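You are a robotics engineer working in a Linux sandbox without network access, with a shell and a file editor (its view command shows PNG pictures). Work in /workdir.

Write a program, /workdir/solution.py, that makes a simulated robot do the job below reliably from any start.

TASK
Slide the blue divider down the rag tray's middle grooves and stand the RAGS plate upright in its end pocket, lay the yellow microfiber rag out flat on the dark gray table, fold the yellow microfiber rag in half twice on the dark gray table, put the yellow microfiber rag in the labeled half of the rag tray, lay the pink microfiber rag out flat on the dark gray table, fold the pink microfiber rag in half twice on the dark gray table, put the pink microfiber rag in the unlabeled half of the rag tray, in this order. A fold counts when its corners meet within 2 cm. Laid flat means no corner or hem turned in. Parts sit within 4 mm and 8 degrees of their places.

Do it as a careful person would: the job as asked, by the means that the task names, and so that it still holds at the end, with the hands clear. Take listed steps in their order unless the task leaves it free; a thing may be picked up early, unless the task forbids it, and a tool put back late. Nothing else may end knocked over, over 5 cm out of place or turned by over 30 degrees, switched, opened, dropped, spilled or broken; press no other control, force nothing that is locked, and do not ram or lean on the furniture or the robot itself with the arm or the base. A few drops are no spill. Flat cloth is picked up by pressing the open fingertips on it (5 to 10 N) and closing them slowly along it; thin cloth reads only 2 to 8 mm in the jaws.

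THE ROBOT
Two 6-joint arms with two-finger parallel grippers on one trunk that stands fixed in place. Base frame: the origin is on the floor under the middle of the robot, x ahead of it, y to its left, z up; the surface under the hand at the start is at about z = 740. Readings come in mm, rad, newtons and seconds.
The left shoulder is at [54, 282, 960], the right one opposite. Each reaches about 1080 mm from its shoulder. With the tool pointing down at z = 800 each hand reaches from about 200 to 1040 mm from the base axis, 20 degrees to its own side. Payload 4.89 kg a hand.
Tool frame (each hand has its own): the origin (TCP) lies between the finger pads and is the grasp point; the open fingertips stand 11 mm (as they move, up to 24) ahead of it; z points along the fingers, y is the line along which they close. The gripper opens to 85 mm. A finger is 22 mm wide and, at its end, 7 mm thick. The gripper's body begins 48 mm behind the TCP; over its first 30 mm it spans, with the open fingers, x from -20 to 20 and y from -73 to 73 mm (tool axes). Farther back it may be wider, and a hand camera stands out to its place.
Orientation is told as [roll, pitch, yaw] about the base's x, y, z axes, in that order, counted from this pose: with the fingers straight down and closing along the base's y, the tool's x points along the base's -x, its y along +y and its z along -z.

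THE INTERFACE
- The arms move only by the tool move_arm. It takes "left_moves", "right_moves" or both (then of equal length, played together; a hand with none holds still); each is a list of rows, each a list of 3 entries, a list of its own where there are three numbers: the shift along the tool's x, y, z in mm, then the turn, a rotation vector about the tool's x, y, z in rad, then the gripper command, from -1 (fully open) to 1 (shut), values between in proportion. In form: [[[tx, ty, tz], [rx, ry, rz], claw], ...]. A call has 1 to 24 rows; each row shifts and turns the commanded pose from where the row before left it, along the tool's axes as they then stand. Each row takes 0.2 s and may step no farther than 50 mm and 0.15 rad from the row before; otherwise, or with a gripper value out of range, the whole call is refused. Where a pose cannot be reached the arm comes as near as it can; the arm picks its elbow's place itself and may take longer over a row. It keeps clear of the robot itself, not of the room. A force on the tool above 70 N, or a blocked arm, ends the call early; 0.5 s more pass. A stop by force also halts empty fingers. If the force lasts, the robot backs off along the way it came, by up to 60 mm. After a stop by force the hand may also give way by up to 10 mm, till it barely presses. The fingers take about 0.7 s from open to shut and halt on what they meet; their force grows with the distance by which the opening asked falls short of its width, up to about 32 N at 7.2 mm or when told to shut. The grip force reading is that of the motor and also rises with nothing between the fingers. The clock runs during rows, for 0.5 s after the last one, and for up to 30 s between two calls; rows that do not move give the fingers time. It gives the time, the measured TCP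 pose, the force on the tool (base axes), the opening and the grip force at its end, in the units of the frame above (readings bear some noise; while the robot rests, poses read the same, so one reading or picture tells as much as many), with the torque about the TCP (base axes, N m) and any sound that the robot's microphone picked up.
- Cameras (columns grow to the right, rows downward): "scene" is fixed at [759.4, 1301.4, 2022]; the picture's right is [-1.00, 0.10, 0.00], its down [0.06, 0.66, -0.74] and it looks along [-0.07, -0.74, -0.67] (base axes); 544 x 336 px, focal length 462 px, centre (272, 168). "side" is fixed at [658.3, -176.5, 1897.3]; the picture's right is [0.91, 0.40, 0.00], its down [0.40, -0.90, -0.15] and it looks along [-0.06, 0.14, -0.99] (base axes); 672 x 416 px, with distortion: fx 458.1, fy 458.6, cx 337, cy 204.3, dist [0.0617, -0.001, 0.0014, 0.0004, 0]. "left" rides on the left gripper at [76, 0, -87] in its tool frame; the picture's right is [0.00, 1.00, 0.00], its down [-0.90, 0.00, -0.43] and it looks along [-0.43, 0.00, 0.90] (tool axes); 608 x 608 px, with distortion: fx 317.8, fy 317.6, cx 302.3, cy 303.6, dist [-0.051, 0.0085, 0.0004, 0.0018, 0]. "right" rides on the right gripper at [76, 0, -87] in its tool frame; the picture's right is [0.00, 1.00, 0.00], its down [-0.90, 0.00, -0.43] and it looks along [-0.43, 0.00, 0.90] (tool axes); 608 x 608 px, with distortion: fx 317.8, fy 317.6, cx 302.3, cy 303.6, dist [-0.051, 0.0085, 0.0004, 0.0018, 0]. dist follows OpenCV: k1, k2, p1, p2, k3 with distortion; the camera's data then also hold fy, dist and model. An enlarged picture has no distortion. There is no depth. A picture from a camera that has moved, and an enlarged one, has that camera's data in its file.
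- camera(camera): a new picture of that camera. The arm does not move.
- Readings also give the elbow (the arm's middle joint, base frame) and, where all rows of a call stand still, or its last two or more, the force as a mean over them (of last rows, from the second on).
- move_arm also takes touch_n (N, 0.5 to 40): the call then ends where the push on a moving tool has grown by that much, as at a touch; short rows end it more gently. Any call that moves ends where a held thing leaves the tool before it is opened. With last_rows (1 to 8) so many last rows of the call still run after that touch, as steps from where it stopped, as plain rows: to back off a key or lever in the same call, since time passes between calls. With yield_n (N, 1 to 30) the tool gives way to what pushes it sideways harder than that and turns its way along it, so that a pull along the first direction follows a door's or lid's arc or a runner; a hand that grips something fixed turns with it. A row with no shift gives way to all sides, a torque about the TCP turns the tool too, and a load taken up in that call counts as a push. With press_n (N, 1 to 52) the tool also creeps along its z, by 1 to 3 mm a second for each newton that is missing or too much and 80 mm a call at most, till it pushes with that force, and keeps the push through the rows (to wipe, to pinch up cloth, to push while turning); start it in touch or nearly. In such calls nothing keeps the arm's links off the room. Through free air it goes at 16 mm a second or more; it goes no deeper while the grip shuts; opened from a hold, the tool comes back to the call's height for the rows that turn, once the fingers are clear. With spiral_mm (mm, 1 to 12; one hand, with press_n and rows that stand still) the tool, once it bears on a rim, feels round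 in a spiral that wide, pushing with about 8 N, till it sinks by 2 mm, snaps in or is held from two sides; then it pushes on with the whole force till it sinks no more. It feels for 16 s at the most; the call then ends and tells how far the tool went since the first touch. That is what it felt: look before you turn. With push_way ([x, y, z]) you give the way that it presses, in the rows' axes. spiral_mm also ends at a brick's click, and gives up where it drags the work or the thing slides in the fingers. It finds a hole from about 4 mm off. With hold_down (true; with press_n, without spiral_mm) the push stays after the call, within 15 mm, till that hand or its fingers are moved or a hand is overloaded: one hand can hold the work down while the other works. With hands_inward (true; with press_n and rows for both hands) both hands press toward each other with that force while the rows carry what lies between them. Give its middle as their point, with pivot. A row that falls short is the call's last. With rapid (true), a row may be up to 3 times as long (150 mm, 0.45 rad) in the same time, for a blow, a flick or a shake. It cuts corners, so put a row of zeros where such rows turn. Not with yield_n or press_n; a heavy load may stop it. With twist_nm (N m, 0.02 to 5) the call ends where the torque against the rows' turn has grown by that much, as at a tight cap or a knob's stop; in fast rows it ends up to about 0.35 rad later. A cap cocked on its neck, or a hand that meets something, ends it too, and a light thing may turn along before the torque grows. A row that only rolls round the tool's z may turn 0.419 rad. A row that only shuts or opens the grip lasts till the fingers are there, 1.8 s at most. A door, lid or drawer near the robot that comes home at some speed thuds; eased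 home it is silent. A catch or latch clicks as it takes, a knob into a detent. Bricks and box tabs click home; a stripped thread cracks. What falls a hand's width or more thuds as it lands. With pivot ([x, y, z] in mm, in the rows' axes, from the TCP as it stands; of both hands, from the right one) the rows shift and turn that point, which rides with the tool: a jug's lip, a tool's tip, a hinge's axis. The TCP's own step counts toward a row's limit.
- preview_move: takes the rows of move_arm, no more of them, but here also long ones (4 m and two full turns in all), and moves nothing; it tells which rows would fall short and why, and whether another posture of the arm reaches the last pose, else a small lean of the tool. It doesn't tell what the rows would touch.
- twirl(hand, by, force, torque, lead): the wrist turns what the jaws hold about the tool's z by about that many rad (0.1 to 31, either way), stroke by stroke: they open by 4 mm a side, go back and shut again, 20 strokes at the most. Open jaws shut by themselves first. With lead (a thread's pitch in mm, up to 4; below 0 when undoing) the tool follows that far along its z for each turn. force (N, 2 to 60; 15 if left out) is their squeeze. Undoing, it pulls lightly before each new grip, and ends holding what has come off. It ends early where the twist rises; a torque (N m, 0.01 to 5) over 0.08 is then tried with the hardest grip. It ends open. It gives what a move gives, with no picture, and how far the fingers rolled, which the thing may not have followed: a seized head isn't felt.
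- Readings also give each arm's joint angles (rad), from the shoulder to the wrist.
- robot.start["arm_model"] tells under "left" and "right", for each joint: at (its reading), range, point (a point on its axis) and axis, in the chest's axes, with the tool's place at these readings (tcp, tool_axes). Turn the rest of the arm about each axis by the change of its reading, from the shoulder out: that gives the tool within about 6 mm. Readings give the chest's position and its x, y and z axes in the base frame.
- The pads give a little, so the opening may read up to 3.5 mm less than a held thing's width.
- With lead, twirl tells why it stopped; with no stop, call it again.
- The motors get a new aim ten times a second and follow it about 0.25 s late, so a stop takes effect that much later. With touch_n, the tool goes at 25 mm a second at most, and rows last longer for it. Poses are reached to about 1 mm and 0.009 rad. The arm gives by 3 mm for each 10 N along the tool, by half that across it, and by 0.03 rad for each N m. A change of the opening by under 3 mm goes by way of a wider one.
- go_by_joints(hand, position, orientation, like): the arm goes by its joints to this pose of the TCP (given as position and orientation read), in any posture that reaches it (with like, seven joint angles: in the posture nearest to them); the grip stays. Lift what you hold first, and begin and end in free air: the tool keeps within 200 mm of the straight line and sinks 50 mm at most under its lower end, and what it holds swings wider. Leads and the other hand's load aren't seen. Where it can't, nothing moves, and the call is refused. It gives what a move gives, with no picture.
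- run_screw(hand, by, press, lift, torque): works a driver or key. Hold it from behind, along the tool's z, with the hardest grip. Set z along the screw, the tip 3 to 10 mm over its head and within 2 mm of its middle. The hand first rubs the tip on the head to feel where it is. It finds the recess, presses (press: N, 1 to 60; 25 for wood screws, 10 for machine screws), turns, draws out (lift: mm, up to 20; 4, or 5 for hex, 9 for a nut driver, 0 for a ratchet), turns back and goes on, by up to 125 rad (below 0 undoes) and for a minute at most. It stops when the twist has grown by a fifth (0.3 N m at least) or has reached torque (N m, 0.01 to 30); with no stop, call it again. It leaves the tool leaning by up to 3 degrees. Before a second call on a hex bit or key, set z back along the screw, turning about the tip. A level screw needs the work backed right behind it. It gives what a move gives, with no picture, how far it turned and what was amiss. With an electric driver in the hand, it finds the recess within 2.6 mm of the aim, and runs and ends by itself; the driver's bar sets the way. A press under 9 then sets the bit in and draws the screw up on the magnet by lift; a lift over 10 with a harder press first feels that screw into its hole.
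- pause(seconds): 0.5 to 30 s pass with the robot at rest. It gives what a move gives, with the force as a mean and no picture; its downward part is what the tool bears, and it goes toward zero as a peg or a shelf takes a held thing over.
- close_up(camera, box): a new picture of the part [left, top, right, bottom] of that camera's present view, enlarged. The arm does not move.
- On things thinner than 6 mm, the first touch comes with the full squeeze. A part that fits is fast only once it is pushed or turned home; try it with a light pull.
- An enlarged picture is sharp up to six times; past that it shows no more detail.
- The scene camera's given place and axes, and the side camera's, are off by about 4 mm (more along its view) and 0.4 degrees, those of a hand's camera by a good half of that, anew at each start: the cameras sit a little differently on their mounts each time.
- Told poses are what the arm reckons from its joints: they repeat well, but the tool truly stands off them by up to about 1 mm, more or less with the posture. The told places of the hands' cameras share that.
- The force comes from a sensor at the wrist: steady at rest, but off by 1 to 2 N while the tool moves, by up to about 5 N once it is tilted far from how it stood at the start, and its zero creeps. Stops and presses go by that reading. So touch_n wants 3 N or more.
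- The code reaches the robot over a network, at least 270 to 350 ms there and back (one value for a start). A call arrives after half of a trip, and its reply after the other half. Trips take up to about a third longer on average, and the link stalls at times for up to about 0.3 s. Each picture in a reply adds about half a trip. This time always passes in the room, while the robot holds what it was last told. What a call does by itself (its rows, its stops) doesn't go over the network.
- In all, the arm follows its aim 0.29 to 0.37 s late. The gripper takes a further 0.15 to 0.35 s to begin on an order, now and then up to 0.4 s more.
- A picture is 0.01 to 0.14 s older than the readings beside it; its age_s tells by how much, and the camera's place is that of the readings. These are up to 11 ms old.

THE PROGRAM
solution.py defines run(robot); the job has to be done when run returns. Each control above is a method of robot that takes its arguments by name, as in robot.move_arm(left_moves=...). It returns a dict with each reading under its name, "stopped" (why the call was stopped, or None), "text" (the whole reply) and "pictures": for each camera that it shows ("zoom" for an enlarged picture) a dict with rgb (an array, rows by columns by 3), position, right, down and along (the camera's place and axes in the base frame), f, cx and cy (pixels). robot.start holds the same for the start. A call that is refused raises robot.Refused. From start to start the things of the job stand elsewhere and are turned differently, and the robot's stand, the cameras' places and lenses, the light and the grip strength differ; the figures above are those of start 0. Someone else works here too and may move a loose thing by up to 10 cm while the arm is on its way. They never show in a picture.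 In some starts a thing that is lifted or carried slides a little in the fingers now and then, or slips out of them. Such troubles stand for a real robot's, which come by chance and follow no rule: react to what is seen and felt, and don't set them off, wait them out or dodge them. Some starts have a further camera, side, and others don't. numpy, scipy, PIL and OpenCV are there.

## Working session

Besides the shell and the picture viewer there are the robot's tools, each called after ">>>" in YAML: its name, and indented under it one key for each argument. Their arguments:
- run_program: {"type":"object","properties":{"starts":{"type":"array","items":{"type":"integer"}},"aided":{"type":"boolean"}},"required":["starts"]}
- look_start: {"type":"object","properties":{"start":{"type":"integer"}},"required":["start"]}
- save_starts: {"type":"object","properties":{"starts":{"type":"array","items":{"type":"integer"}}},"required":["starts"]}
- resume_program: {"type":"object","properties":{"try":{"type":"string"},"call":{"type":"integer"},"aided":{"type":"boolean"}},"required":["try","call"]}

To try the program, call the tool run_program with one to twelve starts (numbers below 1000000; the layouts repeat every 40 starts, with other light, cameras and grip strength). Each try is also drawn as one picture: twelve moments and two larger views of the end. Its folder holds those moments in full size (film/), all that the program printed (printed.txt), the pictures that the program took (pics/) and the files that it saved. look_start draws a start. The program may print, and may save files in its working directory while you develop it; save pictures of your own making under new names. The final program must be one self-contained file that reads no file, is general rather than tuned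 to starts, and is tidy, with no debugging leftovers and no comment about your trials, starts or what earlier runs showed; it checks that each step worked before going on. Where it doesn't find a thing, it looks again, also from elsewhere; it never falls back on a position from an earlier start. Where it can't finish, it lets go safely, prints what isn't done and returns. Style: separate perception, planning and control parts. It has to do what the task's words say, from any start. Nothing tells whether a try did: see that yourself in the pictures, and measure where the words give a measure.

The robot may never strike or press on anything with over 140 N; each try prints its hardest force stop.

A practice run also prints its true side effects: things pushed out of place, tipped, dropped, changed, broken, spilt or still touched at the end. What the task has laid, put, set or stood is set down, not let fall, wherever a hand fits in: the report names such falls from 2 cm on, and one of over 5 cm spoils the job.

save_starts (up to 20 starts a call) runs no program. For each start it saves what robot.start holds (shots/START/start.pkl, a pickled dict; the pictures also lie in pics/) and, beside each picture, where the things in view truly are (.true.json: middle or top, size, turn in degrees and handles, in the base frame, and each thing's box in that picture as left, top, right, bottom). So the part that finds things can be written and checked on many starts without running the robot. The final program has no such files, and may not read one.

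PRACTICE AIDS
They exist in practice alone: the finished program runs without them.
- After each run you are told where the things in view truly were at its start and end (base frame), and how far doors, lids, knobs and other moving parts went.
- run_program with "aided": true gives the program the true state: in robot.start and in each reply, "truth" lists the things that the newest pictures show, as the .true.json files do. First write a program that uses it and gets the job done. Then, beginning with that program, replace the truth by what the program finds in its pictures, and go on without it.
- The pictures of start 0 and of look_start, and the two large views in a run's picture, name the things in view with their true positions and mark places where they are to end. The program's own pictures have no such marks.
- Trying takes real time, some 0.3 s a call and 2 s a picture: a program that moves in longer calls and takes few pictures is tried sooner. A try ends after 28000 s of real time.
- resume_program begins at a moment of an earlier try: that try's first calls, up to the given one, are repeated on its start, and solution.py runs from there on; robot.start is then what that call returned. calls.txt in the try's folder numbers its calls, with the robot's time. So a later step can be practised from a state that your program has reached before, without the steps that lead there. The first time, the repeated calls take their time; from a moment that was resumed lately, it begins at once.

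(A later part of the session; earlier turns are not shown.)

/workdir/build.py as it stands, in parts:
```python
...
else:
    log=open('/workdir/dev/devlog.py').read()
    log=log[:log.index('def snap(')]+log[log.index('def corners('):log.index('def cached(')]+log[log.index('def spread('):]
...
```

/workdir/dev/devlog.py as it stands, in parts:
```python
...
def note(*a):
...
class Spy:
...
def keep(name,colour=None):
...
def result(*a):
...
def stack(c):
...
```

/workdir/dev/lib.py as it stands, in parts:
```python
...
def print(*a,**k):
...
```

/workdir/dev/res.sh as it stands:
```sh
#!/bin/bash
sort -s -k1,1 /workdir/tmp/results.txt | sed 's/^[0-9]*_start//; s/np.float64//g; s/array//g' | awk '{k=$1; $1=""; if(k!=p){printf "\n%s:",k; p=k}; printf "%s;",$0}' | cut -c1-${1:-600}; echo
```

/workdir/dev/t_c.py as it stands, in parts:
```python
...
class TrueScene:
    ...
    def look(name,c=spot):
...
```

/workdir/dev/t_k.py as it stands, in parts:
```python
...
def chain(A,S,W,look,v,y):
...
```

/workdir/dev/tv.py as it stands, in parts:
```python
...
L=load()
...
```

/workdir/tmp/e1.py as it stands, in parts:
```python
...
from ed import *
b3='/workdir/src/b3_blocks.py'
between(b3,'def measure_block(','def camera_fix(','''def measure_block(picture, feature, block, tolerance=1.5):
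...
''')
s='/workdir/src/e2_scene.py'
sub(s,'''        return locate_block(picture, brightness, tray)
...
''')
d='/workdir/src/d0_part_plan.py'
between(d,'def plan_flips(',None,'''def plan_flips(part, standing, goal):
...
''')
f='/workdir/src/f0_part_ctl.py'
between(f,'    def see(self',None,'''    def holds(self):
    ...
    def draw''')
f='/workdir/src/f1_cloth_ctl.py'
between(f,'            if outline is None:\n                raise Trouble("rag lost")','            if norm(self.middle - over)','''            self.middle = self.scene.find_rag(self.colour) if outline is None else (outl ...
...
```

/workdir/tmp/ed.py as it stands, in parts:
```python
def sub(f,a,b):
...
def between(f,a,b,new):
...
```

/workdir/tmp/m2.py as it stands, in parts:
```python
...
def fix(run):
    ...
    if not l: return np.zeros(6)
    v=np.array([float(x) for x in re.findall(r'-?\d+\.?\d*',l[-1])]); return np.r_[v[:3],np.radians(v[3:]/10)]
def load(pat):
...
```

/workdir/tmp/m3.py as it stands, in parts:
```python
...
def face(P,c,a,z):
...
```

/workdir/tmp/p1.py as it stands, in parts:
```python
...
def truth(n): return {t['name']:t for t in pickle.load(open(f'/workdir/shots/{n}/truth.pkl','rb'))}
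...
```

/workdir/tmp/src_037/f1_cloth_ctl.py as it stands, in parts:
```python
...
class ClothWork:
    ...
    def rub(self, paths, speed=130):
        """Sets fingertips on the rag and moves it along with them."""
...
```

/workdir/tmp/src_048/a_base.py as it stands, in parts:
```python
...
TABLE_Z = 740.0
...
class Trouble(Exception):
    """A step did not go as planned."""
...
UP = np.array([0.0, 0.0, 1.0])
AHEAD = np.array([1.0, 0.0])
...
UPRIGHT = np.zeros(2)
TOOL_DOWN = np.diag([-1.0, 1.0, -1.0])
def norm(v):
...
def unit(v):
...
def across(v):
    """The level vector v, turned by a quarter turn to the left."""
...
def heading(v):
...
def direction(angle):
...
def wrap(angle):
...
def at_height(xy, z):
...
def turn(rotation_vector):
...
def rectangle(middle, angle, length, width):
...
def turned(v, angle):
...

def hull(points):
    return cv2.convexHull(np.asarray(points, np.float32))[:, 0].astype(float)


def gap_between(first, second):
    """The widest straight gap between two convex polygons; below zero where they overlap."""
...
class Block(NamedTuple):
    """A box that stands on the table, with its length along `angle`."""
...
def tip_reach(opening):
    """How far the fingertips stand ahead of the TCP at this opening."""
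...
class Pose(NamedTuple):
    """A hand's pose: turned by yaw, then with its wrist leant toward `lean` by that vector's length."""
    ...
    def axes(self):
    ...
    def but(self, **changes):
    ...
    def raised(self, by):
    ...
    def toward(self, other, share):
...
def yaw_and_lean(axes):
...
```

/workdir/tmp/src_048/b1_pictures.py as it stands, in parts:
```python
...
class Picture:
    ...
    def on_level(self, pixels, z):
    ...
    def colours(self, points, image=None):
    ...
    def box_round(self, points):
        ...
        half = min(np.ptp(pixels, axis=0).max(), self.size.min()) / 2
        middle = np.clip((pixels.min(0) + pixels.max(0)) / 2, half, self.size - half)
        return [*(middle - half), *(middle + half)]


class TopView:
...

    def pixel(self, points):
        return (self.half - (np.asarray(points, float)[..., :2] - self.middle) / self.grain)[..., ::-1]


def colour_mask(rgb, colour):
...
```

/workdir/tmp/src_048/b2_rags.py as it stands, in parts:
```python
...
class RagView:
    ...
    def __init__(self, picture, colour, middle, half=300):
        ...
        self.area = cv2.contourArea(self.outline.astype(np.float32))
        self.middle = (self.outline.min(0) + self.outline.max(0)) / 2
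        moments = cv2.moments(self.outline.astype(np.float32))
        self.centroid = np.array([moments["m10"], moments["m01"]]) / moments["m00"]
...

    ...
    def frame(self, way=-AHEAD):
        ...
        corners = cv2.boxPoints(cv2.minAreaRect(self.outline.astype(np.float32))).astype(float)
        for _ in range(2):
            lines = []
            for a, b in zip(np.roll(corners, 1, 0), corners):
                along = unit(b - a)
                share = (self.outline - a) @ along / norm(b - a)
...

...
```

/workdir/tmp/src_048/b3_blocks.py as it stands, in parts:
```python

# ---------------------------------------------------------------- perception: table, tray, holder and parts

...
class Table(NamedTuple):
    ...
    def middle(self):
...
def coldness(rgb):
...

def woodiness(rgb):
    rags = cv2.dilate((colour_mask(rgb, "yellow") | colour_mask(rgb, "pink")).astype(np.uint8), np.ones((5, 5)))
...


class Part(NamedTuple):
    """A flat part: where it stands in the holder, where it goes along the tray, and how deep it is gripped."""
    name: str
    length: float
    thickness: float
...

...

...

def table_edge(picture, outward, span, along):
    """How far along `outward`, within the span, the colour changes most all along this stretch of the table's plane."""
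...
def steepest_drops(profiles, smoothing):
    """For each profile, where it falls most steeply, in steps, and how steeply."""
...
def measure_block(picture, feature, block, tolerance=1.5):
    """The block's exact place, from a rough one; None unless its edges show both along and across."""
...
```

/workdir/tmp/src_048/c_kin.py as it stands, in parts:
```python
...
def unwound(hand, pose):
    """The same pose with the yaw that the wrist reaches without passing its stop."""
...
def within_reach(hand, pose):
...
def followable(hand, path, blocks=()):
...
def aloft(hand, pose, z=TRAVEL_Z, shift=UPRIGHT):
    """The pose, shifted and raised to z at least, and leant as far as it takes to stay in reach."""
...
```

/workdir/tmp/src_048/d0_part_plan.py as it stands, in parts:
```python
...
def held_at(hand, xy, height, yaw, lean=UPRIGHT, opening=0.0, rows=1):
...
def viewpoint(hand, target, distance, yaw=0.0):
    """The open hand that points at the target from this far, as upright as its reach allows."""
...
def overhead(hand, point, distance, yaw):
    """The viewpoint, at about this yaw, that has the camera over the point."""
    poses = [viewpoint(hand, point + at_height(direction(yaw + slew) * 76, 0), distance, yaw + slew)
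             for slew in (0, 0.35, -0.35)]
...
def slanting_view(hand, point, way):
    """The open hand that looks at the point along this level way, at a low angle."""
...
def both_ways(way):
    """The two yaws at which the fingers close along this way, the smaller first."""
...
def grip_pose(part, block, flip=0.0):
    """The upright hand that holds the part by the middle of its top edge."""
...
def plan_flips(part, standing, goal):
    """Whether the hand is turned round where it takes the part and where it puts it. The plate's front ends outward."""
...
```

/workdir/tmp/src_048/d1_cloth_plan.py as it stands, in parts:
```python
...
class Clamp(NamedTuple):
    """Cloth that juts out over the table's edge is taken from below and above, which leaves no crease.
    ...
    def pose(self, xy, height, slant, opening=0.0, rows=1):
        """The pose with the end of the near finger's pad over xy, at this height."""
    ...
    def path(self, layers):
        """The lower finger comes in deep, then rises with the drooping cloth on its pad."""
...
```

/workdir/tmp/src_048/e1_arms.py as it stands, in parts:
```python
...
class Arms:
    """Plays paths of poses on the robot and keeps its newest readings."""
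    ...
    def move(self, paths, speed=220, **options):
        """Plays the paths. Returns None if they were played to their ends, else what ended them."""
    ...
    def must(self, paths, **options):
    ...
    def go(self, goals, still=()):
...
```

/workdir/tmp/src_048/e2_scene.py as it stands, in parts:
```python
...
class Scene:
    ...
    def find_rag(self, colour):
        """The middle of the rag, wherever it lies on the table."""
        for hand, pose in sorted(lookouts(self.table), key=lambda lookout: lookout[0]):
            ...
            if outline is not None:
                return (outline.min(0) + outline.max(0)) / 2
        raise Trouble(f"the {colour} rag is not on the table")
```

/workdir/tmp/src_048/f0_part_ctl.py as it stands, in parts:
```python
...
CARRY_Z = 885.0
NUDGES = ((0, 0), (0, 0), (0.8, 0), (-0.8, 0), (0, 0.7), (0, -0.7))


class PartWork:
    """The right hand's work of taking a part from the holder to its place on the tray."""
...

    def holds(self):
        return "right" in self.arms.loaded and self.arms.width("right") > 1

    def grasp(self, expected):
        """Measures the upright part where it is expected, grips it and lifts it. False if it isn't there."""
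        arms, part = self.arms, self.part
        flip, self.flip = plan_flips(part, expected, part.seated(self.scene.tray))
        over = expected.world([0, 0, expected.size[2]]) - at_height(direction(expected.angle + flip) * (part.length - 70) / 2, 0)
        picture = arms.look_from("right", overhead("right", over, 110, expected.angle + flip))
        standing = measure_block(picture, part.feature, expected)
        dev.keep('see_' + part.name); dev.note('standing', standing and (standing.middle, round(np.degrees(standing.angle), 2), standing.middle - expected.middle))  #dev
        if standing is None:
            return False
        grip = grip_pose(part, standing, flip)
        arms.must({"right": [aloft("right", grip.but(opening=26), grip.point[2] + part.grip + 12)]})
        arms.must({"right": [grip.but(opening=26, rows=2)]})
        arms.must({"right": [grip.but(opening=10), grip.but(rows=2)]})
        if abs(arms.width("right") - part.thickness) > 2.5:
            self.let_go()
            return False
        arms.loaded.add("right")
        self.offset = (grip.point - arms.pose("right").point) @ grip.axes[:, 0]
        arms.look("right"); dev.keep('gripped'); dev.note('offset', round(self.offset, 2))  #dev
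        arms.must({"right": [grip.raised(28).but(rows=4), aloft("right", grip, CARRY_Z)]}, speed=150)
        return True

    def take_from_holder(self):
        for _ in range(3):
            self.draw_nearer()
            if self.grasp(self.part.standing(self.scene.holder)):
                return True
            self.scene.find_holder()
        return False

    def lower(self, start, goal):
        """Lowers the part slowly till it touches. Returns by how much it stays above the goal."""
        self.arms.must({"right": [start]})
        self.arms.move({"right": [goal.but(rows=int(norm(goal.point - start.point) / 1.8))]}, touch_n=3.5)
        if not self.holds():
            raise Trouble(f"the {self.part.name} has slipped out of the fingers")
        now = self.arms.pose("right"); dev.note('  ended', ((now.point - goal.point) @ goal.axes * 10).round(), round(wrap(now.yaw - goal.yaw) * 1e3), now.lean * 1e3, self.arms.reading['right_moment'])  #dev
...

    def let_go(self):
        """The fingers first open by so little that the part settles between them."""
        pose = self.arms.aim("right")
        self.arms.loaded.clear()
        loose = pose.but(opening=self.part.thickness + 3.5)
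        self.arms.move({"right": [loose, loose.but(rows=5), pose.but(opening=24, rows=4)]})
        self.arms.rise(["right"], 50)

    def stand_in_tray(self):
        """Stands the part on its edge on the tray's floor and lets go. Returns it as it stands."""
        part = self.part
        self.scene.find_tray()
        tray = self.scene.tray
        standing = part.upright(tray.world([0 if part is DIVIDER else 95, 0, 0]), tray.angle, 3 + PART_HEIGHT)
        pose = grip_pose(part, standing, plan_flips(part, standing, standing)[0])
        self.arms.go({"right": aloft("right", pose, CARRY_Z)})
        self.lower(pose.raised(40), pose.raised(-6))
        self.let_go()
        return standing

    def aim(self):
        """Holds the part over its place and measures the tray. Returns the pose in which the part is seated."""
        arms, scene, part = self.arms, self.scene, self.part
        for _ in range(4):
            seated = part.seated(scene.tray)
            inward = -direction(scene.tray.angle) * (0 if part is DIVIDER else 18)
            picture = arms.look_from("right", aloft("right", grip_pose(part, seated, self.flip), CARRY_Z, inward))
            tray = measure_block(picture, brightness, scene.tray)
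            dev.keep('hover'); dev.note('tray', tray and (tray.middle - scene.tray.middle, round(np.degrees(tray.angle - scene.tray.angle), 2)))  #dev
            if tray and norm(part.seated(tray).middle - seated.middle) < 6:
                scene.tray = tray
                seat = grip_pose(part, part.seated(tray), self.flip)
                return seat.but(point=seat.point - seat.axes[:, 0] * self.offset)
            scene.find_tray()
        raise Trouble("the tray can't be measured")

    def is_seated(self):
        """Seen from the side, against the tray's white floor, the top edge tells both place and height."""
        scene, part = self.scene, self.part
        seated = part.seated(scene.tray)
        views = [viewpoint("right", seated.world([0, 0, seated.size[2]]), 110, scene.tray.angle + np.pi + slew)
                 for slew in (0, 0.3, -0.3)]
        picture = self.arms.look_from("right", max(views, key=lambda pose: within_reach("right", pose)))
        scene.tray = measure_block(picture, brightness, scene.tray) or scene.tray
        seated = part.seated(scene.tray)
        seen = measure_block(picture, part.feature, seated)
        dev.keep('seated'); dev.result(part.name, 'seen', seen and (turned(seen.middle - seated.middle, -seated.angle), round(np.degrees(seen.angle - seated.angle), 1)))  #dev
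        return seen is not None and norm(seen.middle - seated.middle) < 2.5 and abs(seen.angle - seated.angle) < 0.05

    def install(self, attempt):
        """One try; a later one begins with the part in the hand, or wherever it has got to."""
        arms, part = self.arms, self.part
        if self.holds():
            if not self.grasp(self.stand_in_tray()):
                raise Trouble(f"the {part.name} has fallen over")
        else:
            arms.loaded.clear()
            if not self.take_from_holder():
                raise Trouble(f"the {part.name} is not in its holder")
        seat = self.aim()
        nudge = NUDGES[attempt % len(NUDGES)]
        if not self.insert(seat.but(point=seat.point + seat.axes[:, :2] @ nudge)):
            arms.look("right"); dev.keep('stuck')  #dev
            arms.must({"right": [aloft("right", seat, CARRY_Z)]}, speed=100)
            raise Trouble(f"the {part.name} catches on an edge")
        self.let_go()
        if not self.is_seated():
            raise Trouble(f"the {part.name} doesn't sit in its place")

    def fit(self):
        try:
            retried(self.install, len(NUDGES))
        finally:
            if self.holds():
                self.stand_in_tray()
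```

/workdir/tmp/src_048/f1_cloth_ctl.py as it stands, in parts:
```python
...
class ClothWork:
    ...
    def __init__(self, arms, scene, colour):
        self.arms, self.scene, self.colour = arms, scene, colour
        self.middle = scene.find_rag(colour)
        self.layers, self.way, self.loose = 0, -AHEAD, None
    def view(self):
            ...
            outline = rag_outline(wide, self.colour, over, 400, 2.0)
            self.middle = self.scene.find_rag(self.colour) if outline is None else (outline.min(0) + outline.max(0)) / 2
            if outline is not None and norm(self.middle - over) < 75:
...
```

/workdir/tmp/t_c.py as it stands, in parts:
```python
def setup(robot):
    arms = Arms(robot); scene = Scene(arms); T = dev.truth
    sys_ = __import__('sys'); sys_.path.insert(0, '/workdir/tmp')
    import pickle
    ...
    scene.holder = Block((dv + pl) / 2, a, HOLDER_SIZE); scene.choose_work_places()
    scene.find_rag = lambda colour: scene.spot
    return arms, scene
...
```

```bash
cd /workdir; cp -r src tmp/src_049; cat > src/b4_slabs.py <<'E'


# ---------------------------------------------------------------- perception: the flat parts

PART_HEIGHT = 58.0
CAMERA_AHEAD = 76.0
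LETTERING = """
...+..+..........++..........+####+......+#####+..
#########+......####.......+########....#########.
####++####......####+.....+###+.+####..+###...###.
##+.....##+....+#####.....###.....###..+##+....++.
##+.....###....##+.##....+##+..........+###+......
##+....+##+....##..##+...###............######+...
##########....+##..+##...###....#####....+#######.
#########.....###++###...+##....#####+......+####+
###..+##+.....########+..+##+.....+##+.........###
##+...+##....+#########...###......##+.+##.....###
##+....###...##+.....##+..+###+.++###+.+###+++###+
##+.....##+..##......###...#########+...#########.
+#......+#+..#+......+#+.....#####+......++####+..
"""


class Face(NamedTuple):
    """What tells a part's face: a pattern in this feature, with a pixel for each mm, so far above its middle."""
    pattern: np.ndarray
    feature: Callable
    above: float


BLUE_FACE = Face(np.pad(np.ones((58, 188), np.float32), 10), blueness, 0.0)
LETTERED_FACE = Face(np.pad(np.float32([[".+#".index(c) for c in row] for row in LETTERING.split()]), 7), brightness, 10.0)


class Part(NamedTuple):
    """A flat part: where it stands in the holder, where it goes along the tray, and how deep it is gripped.

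    `feature` tells it from the tray; its tint, of `least_tint` or more, tells it from the holder."""
    name: str
    length: float
    thickness: float
    in_holder: float
    in_tray: float
    seat_top: float
    grip: float
    feature: Callable
    least_tint: float
    face: Face

    def upright(self, middle, angle, top):
        return Block(middle[:2], angle, np.array([self.length, self.thickness, top]))

    def standing(self, holder):
        return self.upright(holder.world([0, self.in_holder, 0]), holder.angle, 64.0)

    def seated(self, tray):
        return self.upright(tray.world([self.in_tray, 0, 0]), tray.angle - np.pi / 2, self.seat_top)


DIVIDER = Part("divider", 188.0, 4.0, -22.0, 0.0, 61.0, 28.0, coldness, 20.0, BLUE_FACE)
PLATE = Part("plate", 70.0, 5.0, 22.0, 195.2, 69.0, 23.0, darkness, -14.0, LETTERED_FACE)


def measure_standing(picture, part, expected):
    """The upright part's exact place, against the holder's wood; None if it isn't there."""
    block = measure_block(picture, tint, expected)
    top = block and block.world([[[along * part.length, 0, block.size[2]] for along in np.linspace(-0.4, 0.4, 20)]])
    return block if block and np.median(tint(picture.colours(top))) > part.least_tint else None


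def offset_in_hand(picture, part, pose):
    """How far along the tool's x an upright part sits off the fingers, by its end against the tray's floor."""
    top = tip_reach(part.thickness) - part.grip
    offsets, depth = np.arange(-15, 15, 0.2), top if part.length / 2 > CAMERA_AHEAD else top + PART_HEIGHT
    points = np.array([[[part.length / 2 + x, y, depth] for x in offsets] for y in (-0.7, 0, 0.7)])
    profile = picture.colours(pose.point + points @ pose.axes.T, part.feature(picture.rgb)).mean(0)
    return offsets[0] + 0.2 * steepest_drops(profile[None], 2.0)[0][0]


class Slab(NamedTuple):
    """A flat part in any position: the middle of the face that shows, and the ways along it, up it and out of it."""
    middle: np.ndarray
    axes: np.ndarray

    @classmethod
    def level(cls, middle, height, angle):
        return cls(at_height(middle, TABLE_Z + height), turn(UP * angle).T)

    @property
    def angle(self):
        return heading(self.axes[0])

    def world(self, points):
        return self.middle + np.asarray(points, float) @ self.axes[:2]

    def moved(self, shift, rotation=np.zeros(3)):
        return Slab(self.middle + shift, turn(rotation).T @ self.axes)

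    def corners(self, part):
        return self.world(rectangle(np.zeros(2), 0, part.length, PART_HEIGHT))


def plane_grid(size, grain):
    """Points of a plane in rows and columns as in a picture, about its origin."""
    rows, columns = np.indices(size) - (np.array(size)[:, None, None] - 1) / 2
    return np.stack([columns, -rows], -1) * grain


def fit_pattern(picture, image, pattern, slab):
    """How well the pattern suits the image at best, near this slab, and where."""
    grid = plane_grid(pattern.shape, 1.0)

    def standard(patch, blur):
        patch = cv2.GaussianBlur(patch, (0, 0), blur)
        return ((patch - patch.mean()) / np.hypot(patch.std(), 1e-3)).ravel() / np.sqrt(2 * patch.size)

    def misfit(x, wanted, blur):
        pixels = picture.pixels(slab.moved(x[:3], x[3:] / 50).world(grid))
        return standard(ndimage.map_coordinates(image, pixels.T[::-1], float, order=1).T, blur) - wanted

    x = np.zeros(6)
    for blur in (2.5, 0.8):
        fit = optimize.least_squares(misfit, x, args=(standard(pattern, blur), blur), max_nfev=15)
        x = fit.x
    return 1 - 2 * fit.cost, slab.moved(x[:3], x[3:] / 50)


def search_slab(picture, face, middle, half):
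    """How well the face is seen at best within this distance of the middle, and the slab that it belongs to."""
    grain, image = 1.5, face.feature(picture.rgb)
    pattern = cv2.resize(face.pattern, None, fx=1 / grain, fy=1 / grain, interpolation=cv2.INTER_AREA)
    grid = plane_grid([int(2 * half / grain)] * 2, grain)
    dither = np.float32(6 * (-1) ** np.indices(grid.shape[:2]).sum(0))
    matches = []
    for height, angle in itertools.product((6, 33), np.arange(0, 2 * np.pi, 0.12)):
        level = Slab.level(middle, height, angle)
        score = cv2.matchTemplate(picture.colours(level.world(grid), image) + dither, pattern, cv2.TM_CCOEFF_NORMED)
        at = np.array(np.unravel_index(score.argmax(), score.shape)) + np.array(pattern.shape) // 2
        matches.append((score.max(), level._replace(middle=level.world(grid[tuple(at)]))))
    level = max(matches, key=lambda match: match[0])[1]
    tilts = [level.moved(0, np.array([tilt, 0, 0])) for tilt in (0, 0.7, -0.7, 1.5, -1.5)]
    score, slab = max((fit_pattern(picture, image, face.pattern, tilted) for tilted in tilts
                       if tilted.axes[2] @ (picture.eye - tilted.middle) > 0), key=lambda fit: fit[0])
    return score, slab.moved(-slab.axes[1] * face.above)
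E
python3 - <<'E'
import sys; sys.path.insert(0,'/workdir/tmp')
from ed import *
f='/workdir/src/b3_blocks.py'
between(f,'class Part(NamedTuple)','def table_edge','')
sub(f,'perception: table, tray, holder and parts','perception: table, tray and holder')
sub(f,'def woodiness(rgb):','''def tint(rgb):
    """How much bluer than red a colour is, in light and in shadow alike."""
    return 100 * coldness(rgb) / (rgb[..., 2].astype(np.float32) + rgb[..., 0] + 20)


def blueness(rgb):
    return 5 * np.clip(tint(rgb) - 18, 0, 14)


def woodiness(rgb):''')
E
cat dev/tv.py | head -20; cat tmp/p1.py | head; cat > tmp/m4.py <<'E'
from m2 import *
import time
for pat in sys.argv[1:]:
  for f in sorted(glob.glob('/workdir/runs/'+pat+'.pkl')):
    P,T=load(f); part,k=(L.PLATE,'label plate') if 'plate' in f else (L.DIVIDER,'tray divider'); t=T[k]; t0=time.time()
    s,b=L.search_slab(P,part.face,np.array(t['centre'][:2])+[40,-30],250)
    print(f[18:-4],round(s,2),(b.middle-b.axes[2]*part.thickness/2-t['centre']).round(1),'tilt',round(np.degrees(np.arcsin(b.axes[2,2]))),t['tilt'],'yaw',round(np.degrees(b.angle)),t['yaw'],b.axes[:2,2].round(2),round(time.time()-t0,1))
E
cd tmp; python3 m4.py '040_start*/*drop_*' '048_start215/10*' '048_start209/06*' '044_start174/10*'
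```

```text
import sys,glob,pickle,types,numpy as np,cv2
sys.path.insert(0,'/workdir'); sys.path.insert(0,'/workdir/dev')
from mont import mont
def load():
    g={}; s=''.join(open(f).read() for f in sorted(glob.glob('/workdir/src/[a-f]*.py')))
    import devlog; g['dev']=devlog; exec(compile(s,'src','exec'),g); return types.SimpleNamespace(**g)
L=load()
def topview(f,half=215,grain=1.0,colour='yellow',marks=True):
    pic,tr=pickle.load(open(f,'rb'))[:2]; t=tr[f'{colour} microfiber rag']; oc=np.array(t['own_corners'])
    P=L.Picture(pic); T=L.TopView(P,np.array(t['centre'][:2]),half,grain=grain); im=T.rgb[...,::-1].copy()
    if marks:
        for k,c in enumerate(oc):
            p=T.pixel(P.on_level(P.pixels(c),742)).astype(int); cv2.circle(im,tuple(map(int,p)),7,(0,0,255),1); cv2.putText(im,f'{int(c[2]-740)}',tuple(map(int,p+[8,-8])),0,.4,(255,255,255),1)
    return im
if __name__=='__main__':
    fs=sys.argv[2:]; mont([topview(f) for f in fs],int(sys.argv[1]),'/workdir/v/a.png',.9,[f.split('runs/')[-1][:-4] for f in fs])
import sys; sys.path.insert(0,'/workdir/dev'); from tv import *
import time
np.set_printoptions(precision=2,suppress=True,linewidth=200)
NS=(0,1,2,3,4,6,7,8,9,10,12,13)
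def get(n,k):
    p,t=pickle.load(open(glob.glob(f'/workdir/runs/028_start{n}/*_{k}.pkl')[0],'rb')); return L.Picture(p)
def truth(n): return {t['name']:t for t in pickle.load(open(f'/workdir/shots/{n}/truth.pkl','rb'))}
if __name__=='__main__':
  for n in NS:
    T=truth(n); P=get(n,'wide_right'); t=time.time()Traceback (most recent call last):
  File "/workdir/tmp/m4.py", line 5, in <module>
    P,T=load(f); part,k=(L.PLATE,'label plate') if 'plate' in f else (L.DIVIDER,'tray divider'); t=T[k]; t0=time.time()
        ~~~~^^^
  File "/workdir/tmp/m2.py", line 9, in load
    d,T=pickle.load(open(f,'rb')); return L.Picture(d).corrected(fix(f.split('/')[-2])),T
                                          ~~~~~~~~~~~~~~~~~~~~~~^^^^^^^^^^^^^^^^^^^^^^^
  File "src", line 195, in corrected
  File "src", line 66, in turn
cv2.error: OpenCV(4.12.0) /io/opencv/modules/calib3d/src/calibration_base.cpp:131: error: (-2:Unspecified error) in function 'void cv::Rodrigues(cv::InputArray, cv::OutputArray, cv::OutputArray)'
> Input matrix must be 1x3 or 3x1 for a rotation vector, or 3x3 for a rotation matrix:
>     '((srcSz == Size(3, 1) || srcSz == Size(1, 3)) && srccn == 1) || (srcSz == Size(1, 1) && srccn == 3) || (srcSz == Size(3, 3) && srccn == 1)'
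> where
>     'srcSz' is [1 x 4]
```

```bash
cd /workdir/tmp; grep -h ^fix ../runs/040_start83/log.txt; sed -i 's/np.radians(v\[3:\]\/10)/np.radians(v[3:6]\/10)/' m2.py; python3 m4.py '040_start*/*drop_*' '048_start215/10*' '048_start209/06*' '044_start174/10*'
```

```text
fix [1.6 1.6 3.3] [ 0.2  1.8 -2. ] 0.13
start124/04_drop_wide_divider 1.0 [10.8 -1.   1.7] tilt 72 90 yaw -72 -72.0 [0.3 0. ] 3.7
start124/05_drop_divider 0.99 [ 6.5 -8.1 -0.8] tilt 73 90 yaw -72 -72.0 [ 0.3 -0. ] 3.3
start124/06_drop_divider 1.0 [ 6.6  6.9 -0.9] tilt 73 90 yaw -72 -72.0 [0.3 0. ] 2.8
start124/09_drop_wide_plate 0.97 [ 9.  -0.4  2.8] tilt 86 90 yaw 82 83.0 [-0.05  0.05] 0.8
start124/10_drop_plate 0.86 [ 6.4 -7.7  4. ] tilt 71 90 yaw 82 83.0 [-0.   -0.33] 0.9
start124/11_drop_plate 0.96 [5.4 7.4 0.5] tilt 82 90 yaw 82 83.0 [-0.08  0.12] 0.8
start139/04_drop_wide_divider 1.0 [ 1.1  0.7 -3.2] tilt 75 92 yaw 109 -71.0 [0.25 0.07] 2.3
start139/05_drop_divider 0.99 [ 1.5 -0.  -3.4] tilt 74 92 yaw -71 -71.0 [-0.26 -0.06] 3.0
start139/06_drop_divider 1.0 [ 1.6  0.1 -2.6] tilt 75 92 yaw -71 -71.0 [-0.26 -0.06] 3.7
start139/09_drop_wide_plate 0.95 [ 3.8 -3.6 14.3] tilt 83 90 yaw 91 -89.0 [-0.13  0.  ] 0.9
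start139/10_drop_plate 0.96 [ 2.4 -0.2  1.7] tilt 86 90 yaw 90 -89.0 [-0.06 -0.02] 0.9
start139/11_drop_plate 0.97 [ 2.1 -0.1  1. ] tilt 86 90 yaw 90 -89.0 [-0.02  0.06] 0.8
start83/06_drop_wide_divider 1.0 [ 0.8 -0.3 -7.6] tilt 76 92 yaw -104 -103.0 [-0.23 -0.06] 2.6
start83/07_drop_divider 0.95 [ 0.1 -0.4 -5.1] tilt 75 92 yaw 77 -103.0 [0.25 0.08] 3.4
start83/08_drop_divider 1.0 [ 0.4  0.3 -5.2] tilt 76 92 yaw 77 -103.0 [0.22 0.07] 2.9
start83/11_drop_wide_plate 0.95 [-0.4 -0.3  3.8] tilt 86 90 yaw 69 69.0 [-0.06  0.03] 0.8
start83/12_drop_plate 0.93 [-0.1  0.6  0.1] tilt 81 90 yaw 69 69.0 [0.08 0.13] 0.8
start83/13_drop_plate 0.97 [ 0.2 -0.3  3.2] tilt 82 90 yaw 68 69.0 [-0.08 -0.11] 0.8
start91/04_drop_wide_divider 1.0 [ 0.8 -0.6 -3.6] tilt 89 90 yaw -93 -93.0 [ 0.   -0.01] 2.2
start91/05_drop_divider 0.94 [ 1.4 -0.3 -2.6] tilt 88 90 yaw -93 -93.0 [-0.02 -0.02] 2.9
start91/06_drop_divider 1.0 [ 0.4 -0.1 -2.9] tilt 89 90 yaw -93 -93.0 [-0.   -0.01] 2.6
start91/09_drop_wide_plate 0.66 [-18.6  97.9 156.5] tilt 23 0 yaw -88 -5.0 [-0.3   0.87] 0.8
start91/10_drop_plate 0.59 [  78.2 -171.1 -106.9] tilt 36 0 yaw -38 -5.0 [-0.74 -0.33] 0.8
start91/11_drop_plate 0.61 [  9.2 221.6 -31.3] tilt 88 0 yaw 91 -5.0 [-0.03 -0.01] 0.8
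start98/05_drop_wide_divider 0.99 [ 0.6 -1.8 -4.9] tilt 88 90 yaw 69 -111.0 [0.03 0.  ] 2.6
start98/06_drop_divider 0.95 [ 0.8 -0.6 -3.4] tilt 88 90 yaw 69 -111.0 [ 0.01 -0.03] 3.3
start98/07_drop_divider 0.98 [ 0.7 -0.7 -2.4] tilt 89 90 yaw 69 -111.0 [-0.   -0.02] 2.9
start98/10_drop_wide_plate 0.66 [ 39.8   2.3 145.8] tilt 53 0 yaw -91 -110.0 [ 0.16 -0.58] 0.8
start98/11_drop_plate 0.64 [70.  -1.5 73.5] tilt 61 0 yaw -88 -110.0 [ 0.03 -0.49] 0.8
start98/12_drop_plate 0.62 [95.1 -7.5 12.2] tilt 33 0 yaw -84 -110.0 [-0.17  0.82] 0.8
start215/10_see_plate 0.98 [-0.4  0.2  0.6] tilt 89 90 yaw -42 -42.0 [0.02 0.01] 0.8
start209/06_see_divider 0.98 [ 0.1  0.7 -4.2] tilt 85 90 yaw -100 80.0 [0.01 0.08] 2.3
start174/10_see_plate 0.99 [-0.  -0.2  0.8] tilt 89 90 yaw -124 57.0 [-0.01  0.01] 0.8
```

```bash
cd /workdir; cat > src/d3_fallen_plan.py <<'E'


# ---------------------------------------------------------------- planning: a part that has fallen

JUT = 21.0


def tray_walls(tray):
    length, width, height = tray.size
    walls = [([0, side * (width - 4) / 2], length, 4) for side in (1, -1)] + [([-190, 0], 4, width), ([196, 0], 16, width)]
    return [Block(tray.world([*at, 0])[:2], tray.angle, np.array([*size, height])) for at, *size in walls]


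def facing_view(slab, distance):
    """A viewpoint from which the slab's face is seen well."""
    if slab.axes[2, 2] < 0.6:
        return slanting_view("right", slab.middle, -unit(slab.axes[2, :2]))
    return overhead("right", slab.middle, distance, 0.0)


def pinching(slab, flip, depth, opening=72.0, rows=1):
    """The hand with its fingertips beside the slab's long edges, this far beyond its face."""
    axes = slab.axes.T @ turn(UP * flip) @ TOOL_DOWN
    return Pose(slab.middle + axes[:, 2] * (depth - tip_reach(opening)), *yaw_and_lean(axes), opening, rows)


def pinch_flips(slab, blocks):
    """The ways round in which the hand can pinch the lying part, the less twisted first."""
    flips = [flip for flip in (0.0, np.pi) if slab.axes[2, 2] > 0.85
             and followable("right", [pinching(slab, flip, depth) for depth in (-60, -3)], blocks)]
    return sorted(flips, key=lambda flip: abs(pinching(slab, flip, 0).yaw))


def plan_freeing(part, slab, blocks, table):
    """The path of a fingertip that drags the part by the least that lets it lie flat with room to be pinched."""
    start, height = slab.middle[:2], slab.middle[2] - TABLE_Z + 8
    for distance, angle in itertools.product(range(30, 170, 20), np.arange(12) * np.pi / 6):
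        goal = Slab.level(start + direction(angle) * distance, 6, slab.angle)
        outline = goal.corners(part)[:, :2]
        if ((abs(outline - table.middle) < table.half).all() and pinch_flips(goal, blocks)
                and all(gap_between(outline, block.outline) > 8 for block in blocks)):
            further = goal.middle[:2] + direction(angle) * 8
            for yaw in both_ways(across(direction(angle))):
                path = [held_at("right", xy, height, yaw) for xy in np.linspace(start, further, 5)]
                if followable("right", path, blocks):
                    return path
    raise Trouble(f"there is no room to take hold of the fallen {part.name}")


def edge_grip(front, y, slant, yaw):
    """The near finger lifts a part's top edge, which juts out over the table's, till the part lies on its pad.

    Then the far finger shuts on it."""
    clamp, rise = Clamp(np.array([front, y]), JUT, yaw, 0.0, slant, slant), np.pi / 2 - slant

    def pose(angle, back=0.0, opening=84.0, rows=1):
        x, height = [PART_HEIGHT - JUT - back, 0] + PART_HEIGHT * direction(np.pi - angle) + JUT * direction(-rise)
        return clamp.pose(clamp.tips + AHEAD * x, height, slant, opening, rows)

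    return ([pose(-0.15, 30).raised(70), pose(-0.15, 30), pose(-0.15, rows=2)]
            + [pose(angle, rows=2) for angle in np.linspace(0, rise, 5)]
            + [pose(rise, opening=30, rows=3), pose(rise, opening=0, rows=5)])


def plan_edge_grip(part, front, blocks, rags):
    """Where on the table's front edge the part is laid, clear of all else, and the path that grips it there."""
    for slant, y in itertools.product((0.75, 0.65, 0.55), sorted(np.arange(-300, 260, 20), key=abs)):
        room = rectangle(np.array([front + 15, y]), 0, 80, part.length + 30)
        slab = Slab.level([front + PART_HEIGHT / 2 - JUT, y], part.thickness, np.pi / 2)
        if all(gap_between(room, other) > 0 for other in [*rags, *(b.outline for b in blocks)]) and len(pinch_flips(slab, blocks)) == 2:
            for yaw in (np.pi / 2, -np.pi / 2):
                path = edge_grip(front, y, slant, yaw)
                if followable("right", path, blocks):
                    return slab, path
    raise Trouble(f"there is no room at the table's edge to take the {part.name} anew")
E
python3 - <<'E'
import sys; sys.path.insert(0,'/workdir/tmp')
from ed import *
f='/workdir/src/d0_part_plan.py'
sub(f,'direction(yaw + slew) * 76','direction(yaw + slew) * CAMERA_AHEAD')
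f='/workdir/src/e2_scene.py'
sub(f,'''        """The middle of the rag, wherever it lies on the table."""''','''        """The rag's outline, wherever it lies on the table."""''')
sub(f,'return (outline.min(0) + outline.max(0)) / 2','return outline')
open(f,'a').write('''
    def find_part(self, part, near):
        """The part as a slab, if its face shows anywhere on the table, else None. The search begins near this place."""
        first = self.arms.look_from("right", overhead("right", at_height(near, TABLE_Z), 280, 0.0))
        for picture in itertools.chain([first], self.pictures()):
            score, slab = search_slab(picture, part.face, picture.on_level(picture.size * [0.5, 0.38], TABLE_Z), 380)
            dev.keep('search_' + part.name); dev.note('slab', round(score, 2), slab.middle, slab.axes[:, 2] * 10)  #dev
            if score > 0.75 and (abs(slab.middle[:2] - self.table.middle) < self.table.half).all():
                picture = self.arms.look_from("right", facing_view(slab, 70 + part.length / 2))
                score, slab = search_slab(picture, part.face, slab.middle, 50 + part.length)
                dev.keep('close_' + part.name); dev.note('slab', round(score, 2), slab.middle, slab.axes[:, 2] * 10)  #dev
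                if score > 0.8:
                    return slab
        return None
''')
f='/workdir/src/f1_cloth_ctl.py'
sub(f,'self.middle = scene.find_rag(colour)','self.middle = box_middle(scene.find_rag(colour))')
sub(f,'self.middle = self.scene.find_rag(self.colour) if outline is None else (outline.min(0) + outline.max(0)) / 2','self.middle = box_middle(self.scene.find_rag(self.colour) if outline is None else outline)')
sub('/workdir/src/b2_rags.py','self.middle = (self.outline.min(0) + self.outline.max(0)) / 2\n        ','')
sub('/workdir/src/a_base.py','def hull(points):','''def box_middle(points):
    return (points.min(0) + points.max(0)) / 2


def hull(points):''')
sub('/workdir/src/b1_pictures.py','(pixels.min(0) + pixels.max(0)) / 2','box_middle(pixels)')
sub('/workdir/src/b1_pictures.py','''
    def pixel(self, points):
        return (self.half - (np.asarray(points, float)[..., :2] - self.middle) / self.grain)[..., ::-1]
''','''    def pixel(self, points): return (self.half - (np.asarray(points, float)[..., :2] - self.middle) / self.grain)[..., ::-1]  #dev
''')
sub('/workdir/tmp/t_c.py','lambda colour: scene.spot','lambda colour: scene.spot[None]')
f='/workdir/src/f0_part_ctl.py'
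between(f,'NUDGES =','class PartWork','NUDGES = ((0, 0), (0, 0), (0, 0), (0, 0.7), (0, -0.7), (0.8, 0), (-0.8, 0))\n\n\n')
between(f,'    def holds(self)','    def lower(','''    def holds(self):
        return "right" in self.arms.loaded and self.arms.width("right") > 1

    def holds_by_top(self):
        return self.holds() and abs(self.arms.width("right") - self.part.thickness) < 2.5

    def grip(self, standing):
        """Grips the upright part by its top edge and lifts it."""
        arms, part = self.arms, self.part
        flip, self.flip = plan_flips(part, standing, part.seated(self.scene.tray))
        grip = grip_pose(part, standing, flip)
        arms.go({"right": aloft("right", grip.but(opening=26), grip.point[2] + part.grip + 12)})
        arms.must({"right": [grip.but(opening=26, rows=2)]})
        arms.must({"right": [grip.but(opening=10), grip.but(rows=2)]})
        arms.loaded.add("right")
        if not self.holds_by_top():
            self.let_go()
            raise Trouble(f"the fingers miss the {part.name}")
        self.offset = (grip.point - arms.pose("right").point) @ grip.axes[:, 0]
        arms.look("right"); dev.keep('gripped'); dev.note('offset', round(self.offset, 2))  #dev
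        arms.must({"right": [grip.raised(28).but(rows=4), aloft("right", grip, CARRY_Z)]}, speed=150)

    def take_from_holder(self):
        scene, part = self.scene, self.part
        for _ in range(3):
            self.draw_nearer()
            expected = part.standing(scene.holder)
            yaw = expected.angle + plan_flips(part, expected, part.seated(scene.tray))[0]
            over = expected.world([0, 0, expected.size[2]]) - at_height(direction(yaw) * (part.length - 70) / 2, 0)
            standing = measure_standing(self.arms.look_from("right", overhead("right", over, 110, yaw)), part, expected)
            dev.keep('see_' + part.name); dev.note('standing', standing and (standing.middle, round(np.degrees(standing.angle), 2), standing.middle - expected.middle))  #dev
            if standing:
                return self.grip(standing)
            scene.find_holder()
        raise Trouble(f"the {part.name} is not in its holder")

    def take_fallen(self, near):
        """Takes the part from wherever it has got to. False if its face isn't seen."""
        scene, part = self.scene, self.part
        other = DIVIDER.seated(scene.tray) if part is PLATE else PLATE.standing(scene.holder)
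        blocks = [*tray_walls(scene.tray), scene.holder, other, scene.table.wall]
        for _ in range(4):
            slab = scene.find_part(part, near)
            if slab is None:
                return False
            if part is DIVIDER and slab.axes[1, 2] < 0:
                slab = slab.moved(0, UP * np.pi)
            if slab.axes[1, 2] > 0.9:
                top = slab.world([0, PART_HEIGHT / 2]) - slab.axes[2] * part.thickness / 2
                self.grip(part.upright(top, slab.angle, top[2] - TABLE_Z))
                return True
            flips = pinch_flips(slab, blocks)
            if flips:
                self.take_lying(slab, flips[0])
                return True
            self.arms.rub({"right": plan_freeing(part, slab, blocks, scene.table)}, 40, 5)
            near = slab.middle
        raise Trouble(f"the fallen {part.name} can't be freed")

    def take_lying(self, slab, flip):
        """Pinches the lying part up, lays it with its top edge out over the table's edge, and grips it by that."""
        arms, scene, part = self.arms, self.scene, self.part
        rags = [hull(scene.find_rag(colour)) for colour in ("yellow", "pink")]
        goal, path = plan_edge_grip(part, scene.table.front, scene.blocks, rags)
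        arms.go({"right": pinching(slab, flip, -60)})
        arms.must({"right": [pinching(slab, flip, -14)]})
        arms.move({"right": [pinching(slab, flip, 8, rows=10)]}, touch_n=4)
        depth = (slab.middle - arms.pose("right").tips) @ slab.axes[2] - 0.3
        shut = pinching(slab, flip, depth, PART_HEIGHT, 6)
        dev.result('pinch', round(depth, 1), (slab.axes[:, 2] * 10).round())  #dev
        arms.must({"right": [shut, shut.but(opening=0, rows=3)]})
        arms.loaded.add("right")
        dev.note('pinched', arms.width("right"))  #dev
        arms.must({"right": [shut.but(opening=0).raised(15).but(rows=3), aloft("right", shut.but(opening=0), CARRY_Z)]}, speed=120)
        laid = pinching(goal, flip, part.thickness, PART_HEIGHT).but(opening=0)
        arms.go({"right": aloft("right", laid, CARRY_Z)})
        self.lower(laid.raised(20), laid.raised(-4))
        self.let_go()
        arms.go({"right": path[0]})
        arms.look("right"); dev.keep('edge_' + part.name)  #dev
        arms.must({"right": path[1:]}, speed=120)
        arms.loaded.add("right")
        arms.look("right"); dev.keep('edged_' + part.name)  #dev
        arms.must({"right": [path[-1].raised(50), aloft("right", path[-1].but(lean=UPRIGHT), CARRY_Z)]}, speed=120)
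        self.flip = plan_flips(part, part.seated(scene.tray), part.seated(scene.tray))[1]

''')
sub(f,'''        self.arms.must({"right": [start]})
''','''        for _ in range(2):
            self.arms.must({"right": [start]})
            now = self.arms.pose("right"); dev.note('  start', ((now.point - start.point) @ start.axes * 10).round(), round(wrap(now.yaw - start.yaw) * 1e3), (now.lean - start.lean) * 1e3)  #dev
''')
between(f,'    def let_go(self)','    def aim(self)','''    def let_go(self):
        """The fingers first open by so little that the part settles between them."""
        pose, width = self.arms.aim("right"), max(self.arms.width("right"), self.part.thickness)
        self.arms.loaded.clear()
        loose = pose.but(opening=width + 3.5)
        self.arms.move({"right": [loose, loose.but(rows=5), pose.but(opening=width + 19, rows=4)]})
        self.arms.rise(["right"], 50)

    def lower_into_tray(self):
        """Lowers the part onto the tray's floor. Returns the pose in which the hand grips a part that stands there."""
        part, tray = self.part, self.scene.tray
        standing = part.upright(tray.world([0 if part is DIVIDER else 95, 0, 0]), tray.angle, 3 + PART_HEIGHT)
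        pose = grip_pose(part, standing, plan_flips(part, standing, standing)[0])
        self.arms.go({"right": aloft("right", pose, CARRY_Z)})
        self.lower(pose.raised(36), pose.raised(-36))
        return pose

    def grip_anew(self):
        """Lets the part stand on the tray's floor between loosened fingers, till they have it square by its middle."""
        arms, part = self.arms, self.part
        self.offset = 0.0
        for _ in range(3):
            grip = self.lower_into_tray()
            grip = grip.but(point=grip.point + grip.axes[:, 0] * self.offset)
            loose = arms.aim("right").but(opening=part.thickness + 3.5)
            arms.move({"right": [loose, loose.but(rows=5)]})
            arms.move({"right": [grip.but(opening=loose.opening, rows=5), grip.but(rows=4)]})
            arms.must({"right": [grip.raised(30).but(rows=4)]})
            if not self.holds_by_top():
                raise Trouble(f"the {part.name} has slipped out of the fingers")
            self.offset = offset_in_hand(arms.look("right"), part, arms.pose("right"))
            dev.keep('anew_' + part.name); dev.result('anew', round(self.offset, 1), dev.in_hand(arms, part))  #dev
            if abs(self.offset) < 3:
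                return

''')
between(f,'    def is_seated(self)',None,'''    def is_seated(self):
        """Seen from the side, against the tray's white floor, the top edge tells both place and height."""
        scene, part = self.scene, self.part
        seated = part.seated(scene.tray)
        views = [viewpoint("right", seated.world([0, 0, seated.size[2]]), 110, scene.tray.angle + np.pi + slew)
                 for slew in (0, 0.3, -0.3)]
        picture = self.arms.look_from("right", max(views, key=lambda pose: within_reach("right", pose)))
        scene.tray = measure_block(picture, brightness, scene.tray) or scene.tray
        seated = part.seated(scene.tray)
        seen = measure_block(picture, part.feature, seated)
        dev.keep('seated'); dev.result(part.name, 'seen', seen and (turned(seen.middle - seated.middle, -seated.angle), round(np.degrees(seen.angle - seated.angle), 1)))  #dev
        return (seen is not None and (abs(turned(seen.middle - seated.middle, -seated.angle)) < [8, 2.5]).all()
                and abs(seen.angle - seated.angle) < 0.05)

    def put_down(self):
        """Leaves in the tray what the hand may still hold."""
        if self.holds():
            self.lower_into_tray()
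            self.let_go()
        self.arms.loaded.clear()

    def take_again(self):
        """After trouble, gets a true hold of the part, wherever it is. False if it sits in its place after all."""
        near = self.arms.pose("right").point
        if not self.holds_by_top():
            self.put_down()
        self.scene.find_tray()
        if not self.holds():
            if self.is_seated():
                return False
            if not self.take_fallen(near):
                self.take_from_holder()
        self.grip_anew()
        return True

    def install(self, attempt):
        arms, part = self.arms, self.part
        if not attempt:
            self.take_from_holder()
            dev.mishap(self)  #dev
        elif not self.take_again():
            return
        seat = self.aim()
        if not self.insert(seat.but(point=seat.point + seat.axes[:, :2] @ NUDGES[attempt])):
            arms.look("right"); dev.keep('stuck')  #dev
            arms.must({"right": [aloft("right", seat, CARRY_Z)]}, speed=100)
            raise Trouble(f"the {part.name} catches on an edge")
        self.let_go()
        if not self.is_seated():
            raise Trouble(f"the {part.name} doesn't sit in its place")

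    def fit(self):
        try:
            retried(self.install, len(NUDGES))
        finally:
            self.put_down()
''')
open('/workdir/dev/devlog.py','a').write('''def mishap(W): pass
def in_hand(arms,part):
    t=truth.get('label plate' if part.name=='plate' else 'tray divider'); p=arms.pose('right')
    return t and ((np.array(t['centre'])-p.point)@p.axes).round(1)
''')
E
grep -n "\.middle" src/f1_cloth_ctl.py | grep -n "view.middle\|seen.middle"; python3 build.py; python3 dev/lint.py; cat > tmp/m5.py <<'E'
from m2 import *
for n in range(20):
    table,tray,holder=scene(n); T=truth(n); out=[]
    rags=[L.rectangle(np.array(T[c+' microfiber rag']['centre'][:2]),0,*T[c+' microfiber rag']['size'][:2]) if 'size' in T[c+' microfiber rag'] else L.rectangle(np.array(T[c+' microfiber rag']['centre'][:2]),0,220,220) for c in('yellow','pink')]
    for p in (L.DIVIDER,L.PLATE):
        try: s,path=L.plan_edge_grip(p,table.front,[tray,holder,table.wall],rags); out.append((s.middle[1],round(float(L.norm(path[0].lean)),2),round(path[0].yaw,1)))
        except L.Trouble as e: out.append('none')
    print(n,table.front,str(out).replace('np.float64',''))
E
cd tmp; python3 m5.py
```

```text
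2291 lines
undefined {}
unused ['pixel']
attrs set()
0 400.0 [((0.0), 0.75, (1.6)), ((0.0), 0.75, (1.6))]
1 400.0 [((-80.0), 0.75, (1.6)), ((-20.0), 0.75, (1.6))]
2 400.0 [((0.0), 0.75, (1.6)), ((0.0), 0.75, (1.6))]
3 500.0 [((0.0), 0.75, (1.6)), ((0.0), 0.75, (1.6))]
4 450.0 [((0.0), 0.75, (1.6)), ((0.0), 0.75, (1.6))]
5 400.0 [((-60.0), 0.75, (1.6)), ((0.0), 0.75, (1.6))]
6 550.0 [((0.0), 0.75, (1.6)), ((0.0), 0.75, (1.6))]
7 350.0 [((0.0), 0.75, (1.6)), ((0.0), 0.75, (1.6))]
8 500.0 [((0.0), 0.75, (1.6)), ((0.0), 0.75, (1.6))]
9 350.0 [((0.0), 0.75, (1.6)), ((0.0), 0.75, (1.6))]
10 550.0 [((-20.0), 0.75, (1.6)), ((0.0), 0.75, (1.6))]
11 350.0 [((0.0), 0.75, (1.6)), ((0.0), 0.75, (1.6))]
12 400.0 [((0.0), 0.75, (1.6)), ((0.0), 0.75, (1.6))]
13 500.0 [((-80.0), 0.75, (1.6)), ((-20.0), 0.75, (1.6))]
14 400.0 [((-20.0), 0.75, (1.6)), ((0.0), 0.75, (1.6))]
15 450.0 [((0.0), 0.75, (1.6)), ((0.0), 0.75, (1.6))]
16 450.0 [((-60.0), 0.75, (1.6)), ((0.0), 0.75, (1.6))]
17 500.0 [((-60.0), 0.75, (1.6)), ((0.0), 0.75, (1.6))]
18 450.0 [((0.0), 0.75, (1.6)), ((0.0), 0.75, (1.6))]
19 400.0 [((-20.0), 0.75, (1.6)), ((0.0), 0.75, (1.6))]
```

```bash
cd /workdir; cat > tmp/t_p.py <<'E'


def run(robot):
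    robot = dev.Spy(robot)
    arms = Arms(robot); scene = Scene(arms)
    def mishap(W):
        k = dev.n // 40 + dev.n + (3 if W.part is PLATE else 0)
        share = (0.05, 0.35, 0.6, 0.85, 1.03, 0.2, 0.95)[k % 7]
        a = arms.aim("right"); b = unwound("right", aloft("right", grip_pose(W.part, W.part.seated(scene.tray), W.flip), CARRY_Z))
        p = a.toward(b, share); way = unit(b.point - a.point)
        arms.move({"right": [p.but(point=p.point - way * 30), p.but(opening=16, point=p.point - way * 15), p.but(opening=16), p.but(opening=16, point=p.point + way * 15), p.but(opening=16, point=p.point + way * 30)]})
        arms.move({"right": [arms.aim("right").but(opening=0, rows=4)]})
        raise Trouble(f"test drop {share}")
    dev.mishap = mishap
    try:
        retried(scene.survey)
        for part in (DIVIDER, PLATE):
            PartWork(arms, scene, part).fit()
            dev.result('FITTED', part.name, int(arms.reading['clock']))
    except Trouble as e:
        dev.result('TROUBLE', e)
    arms.go({})
E
python3 build.py tmp/t_p.py; : > tmp/results.txt
```

```text
2278 lines
```

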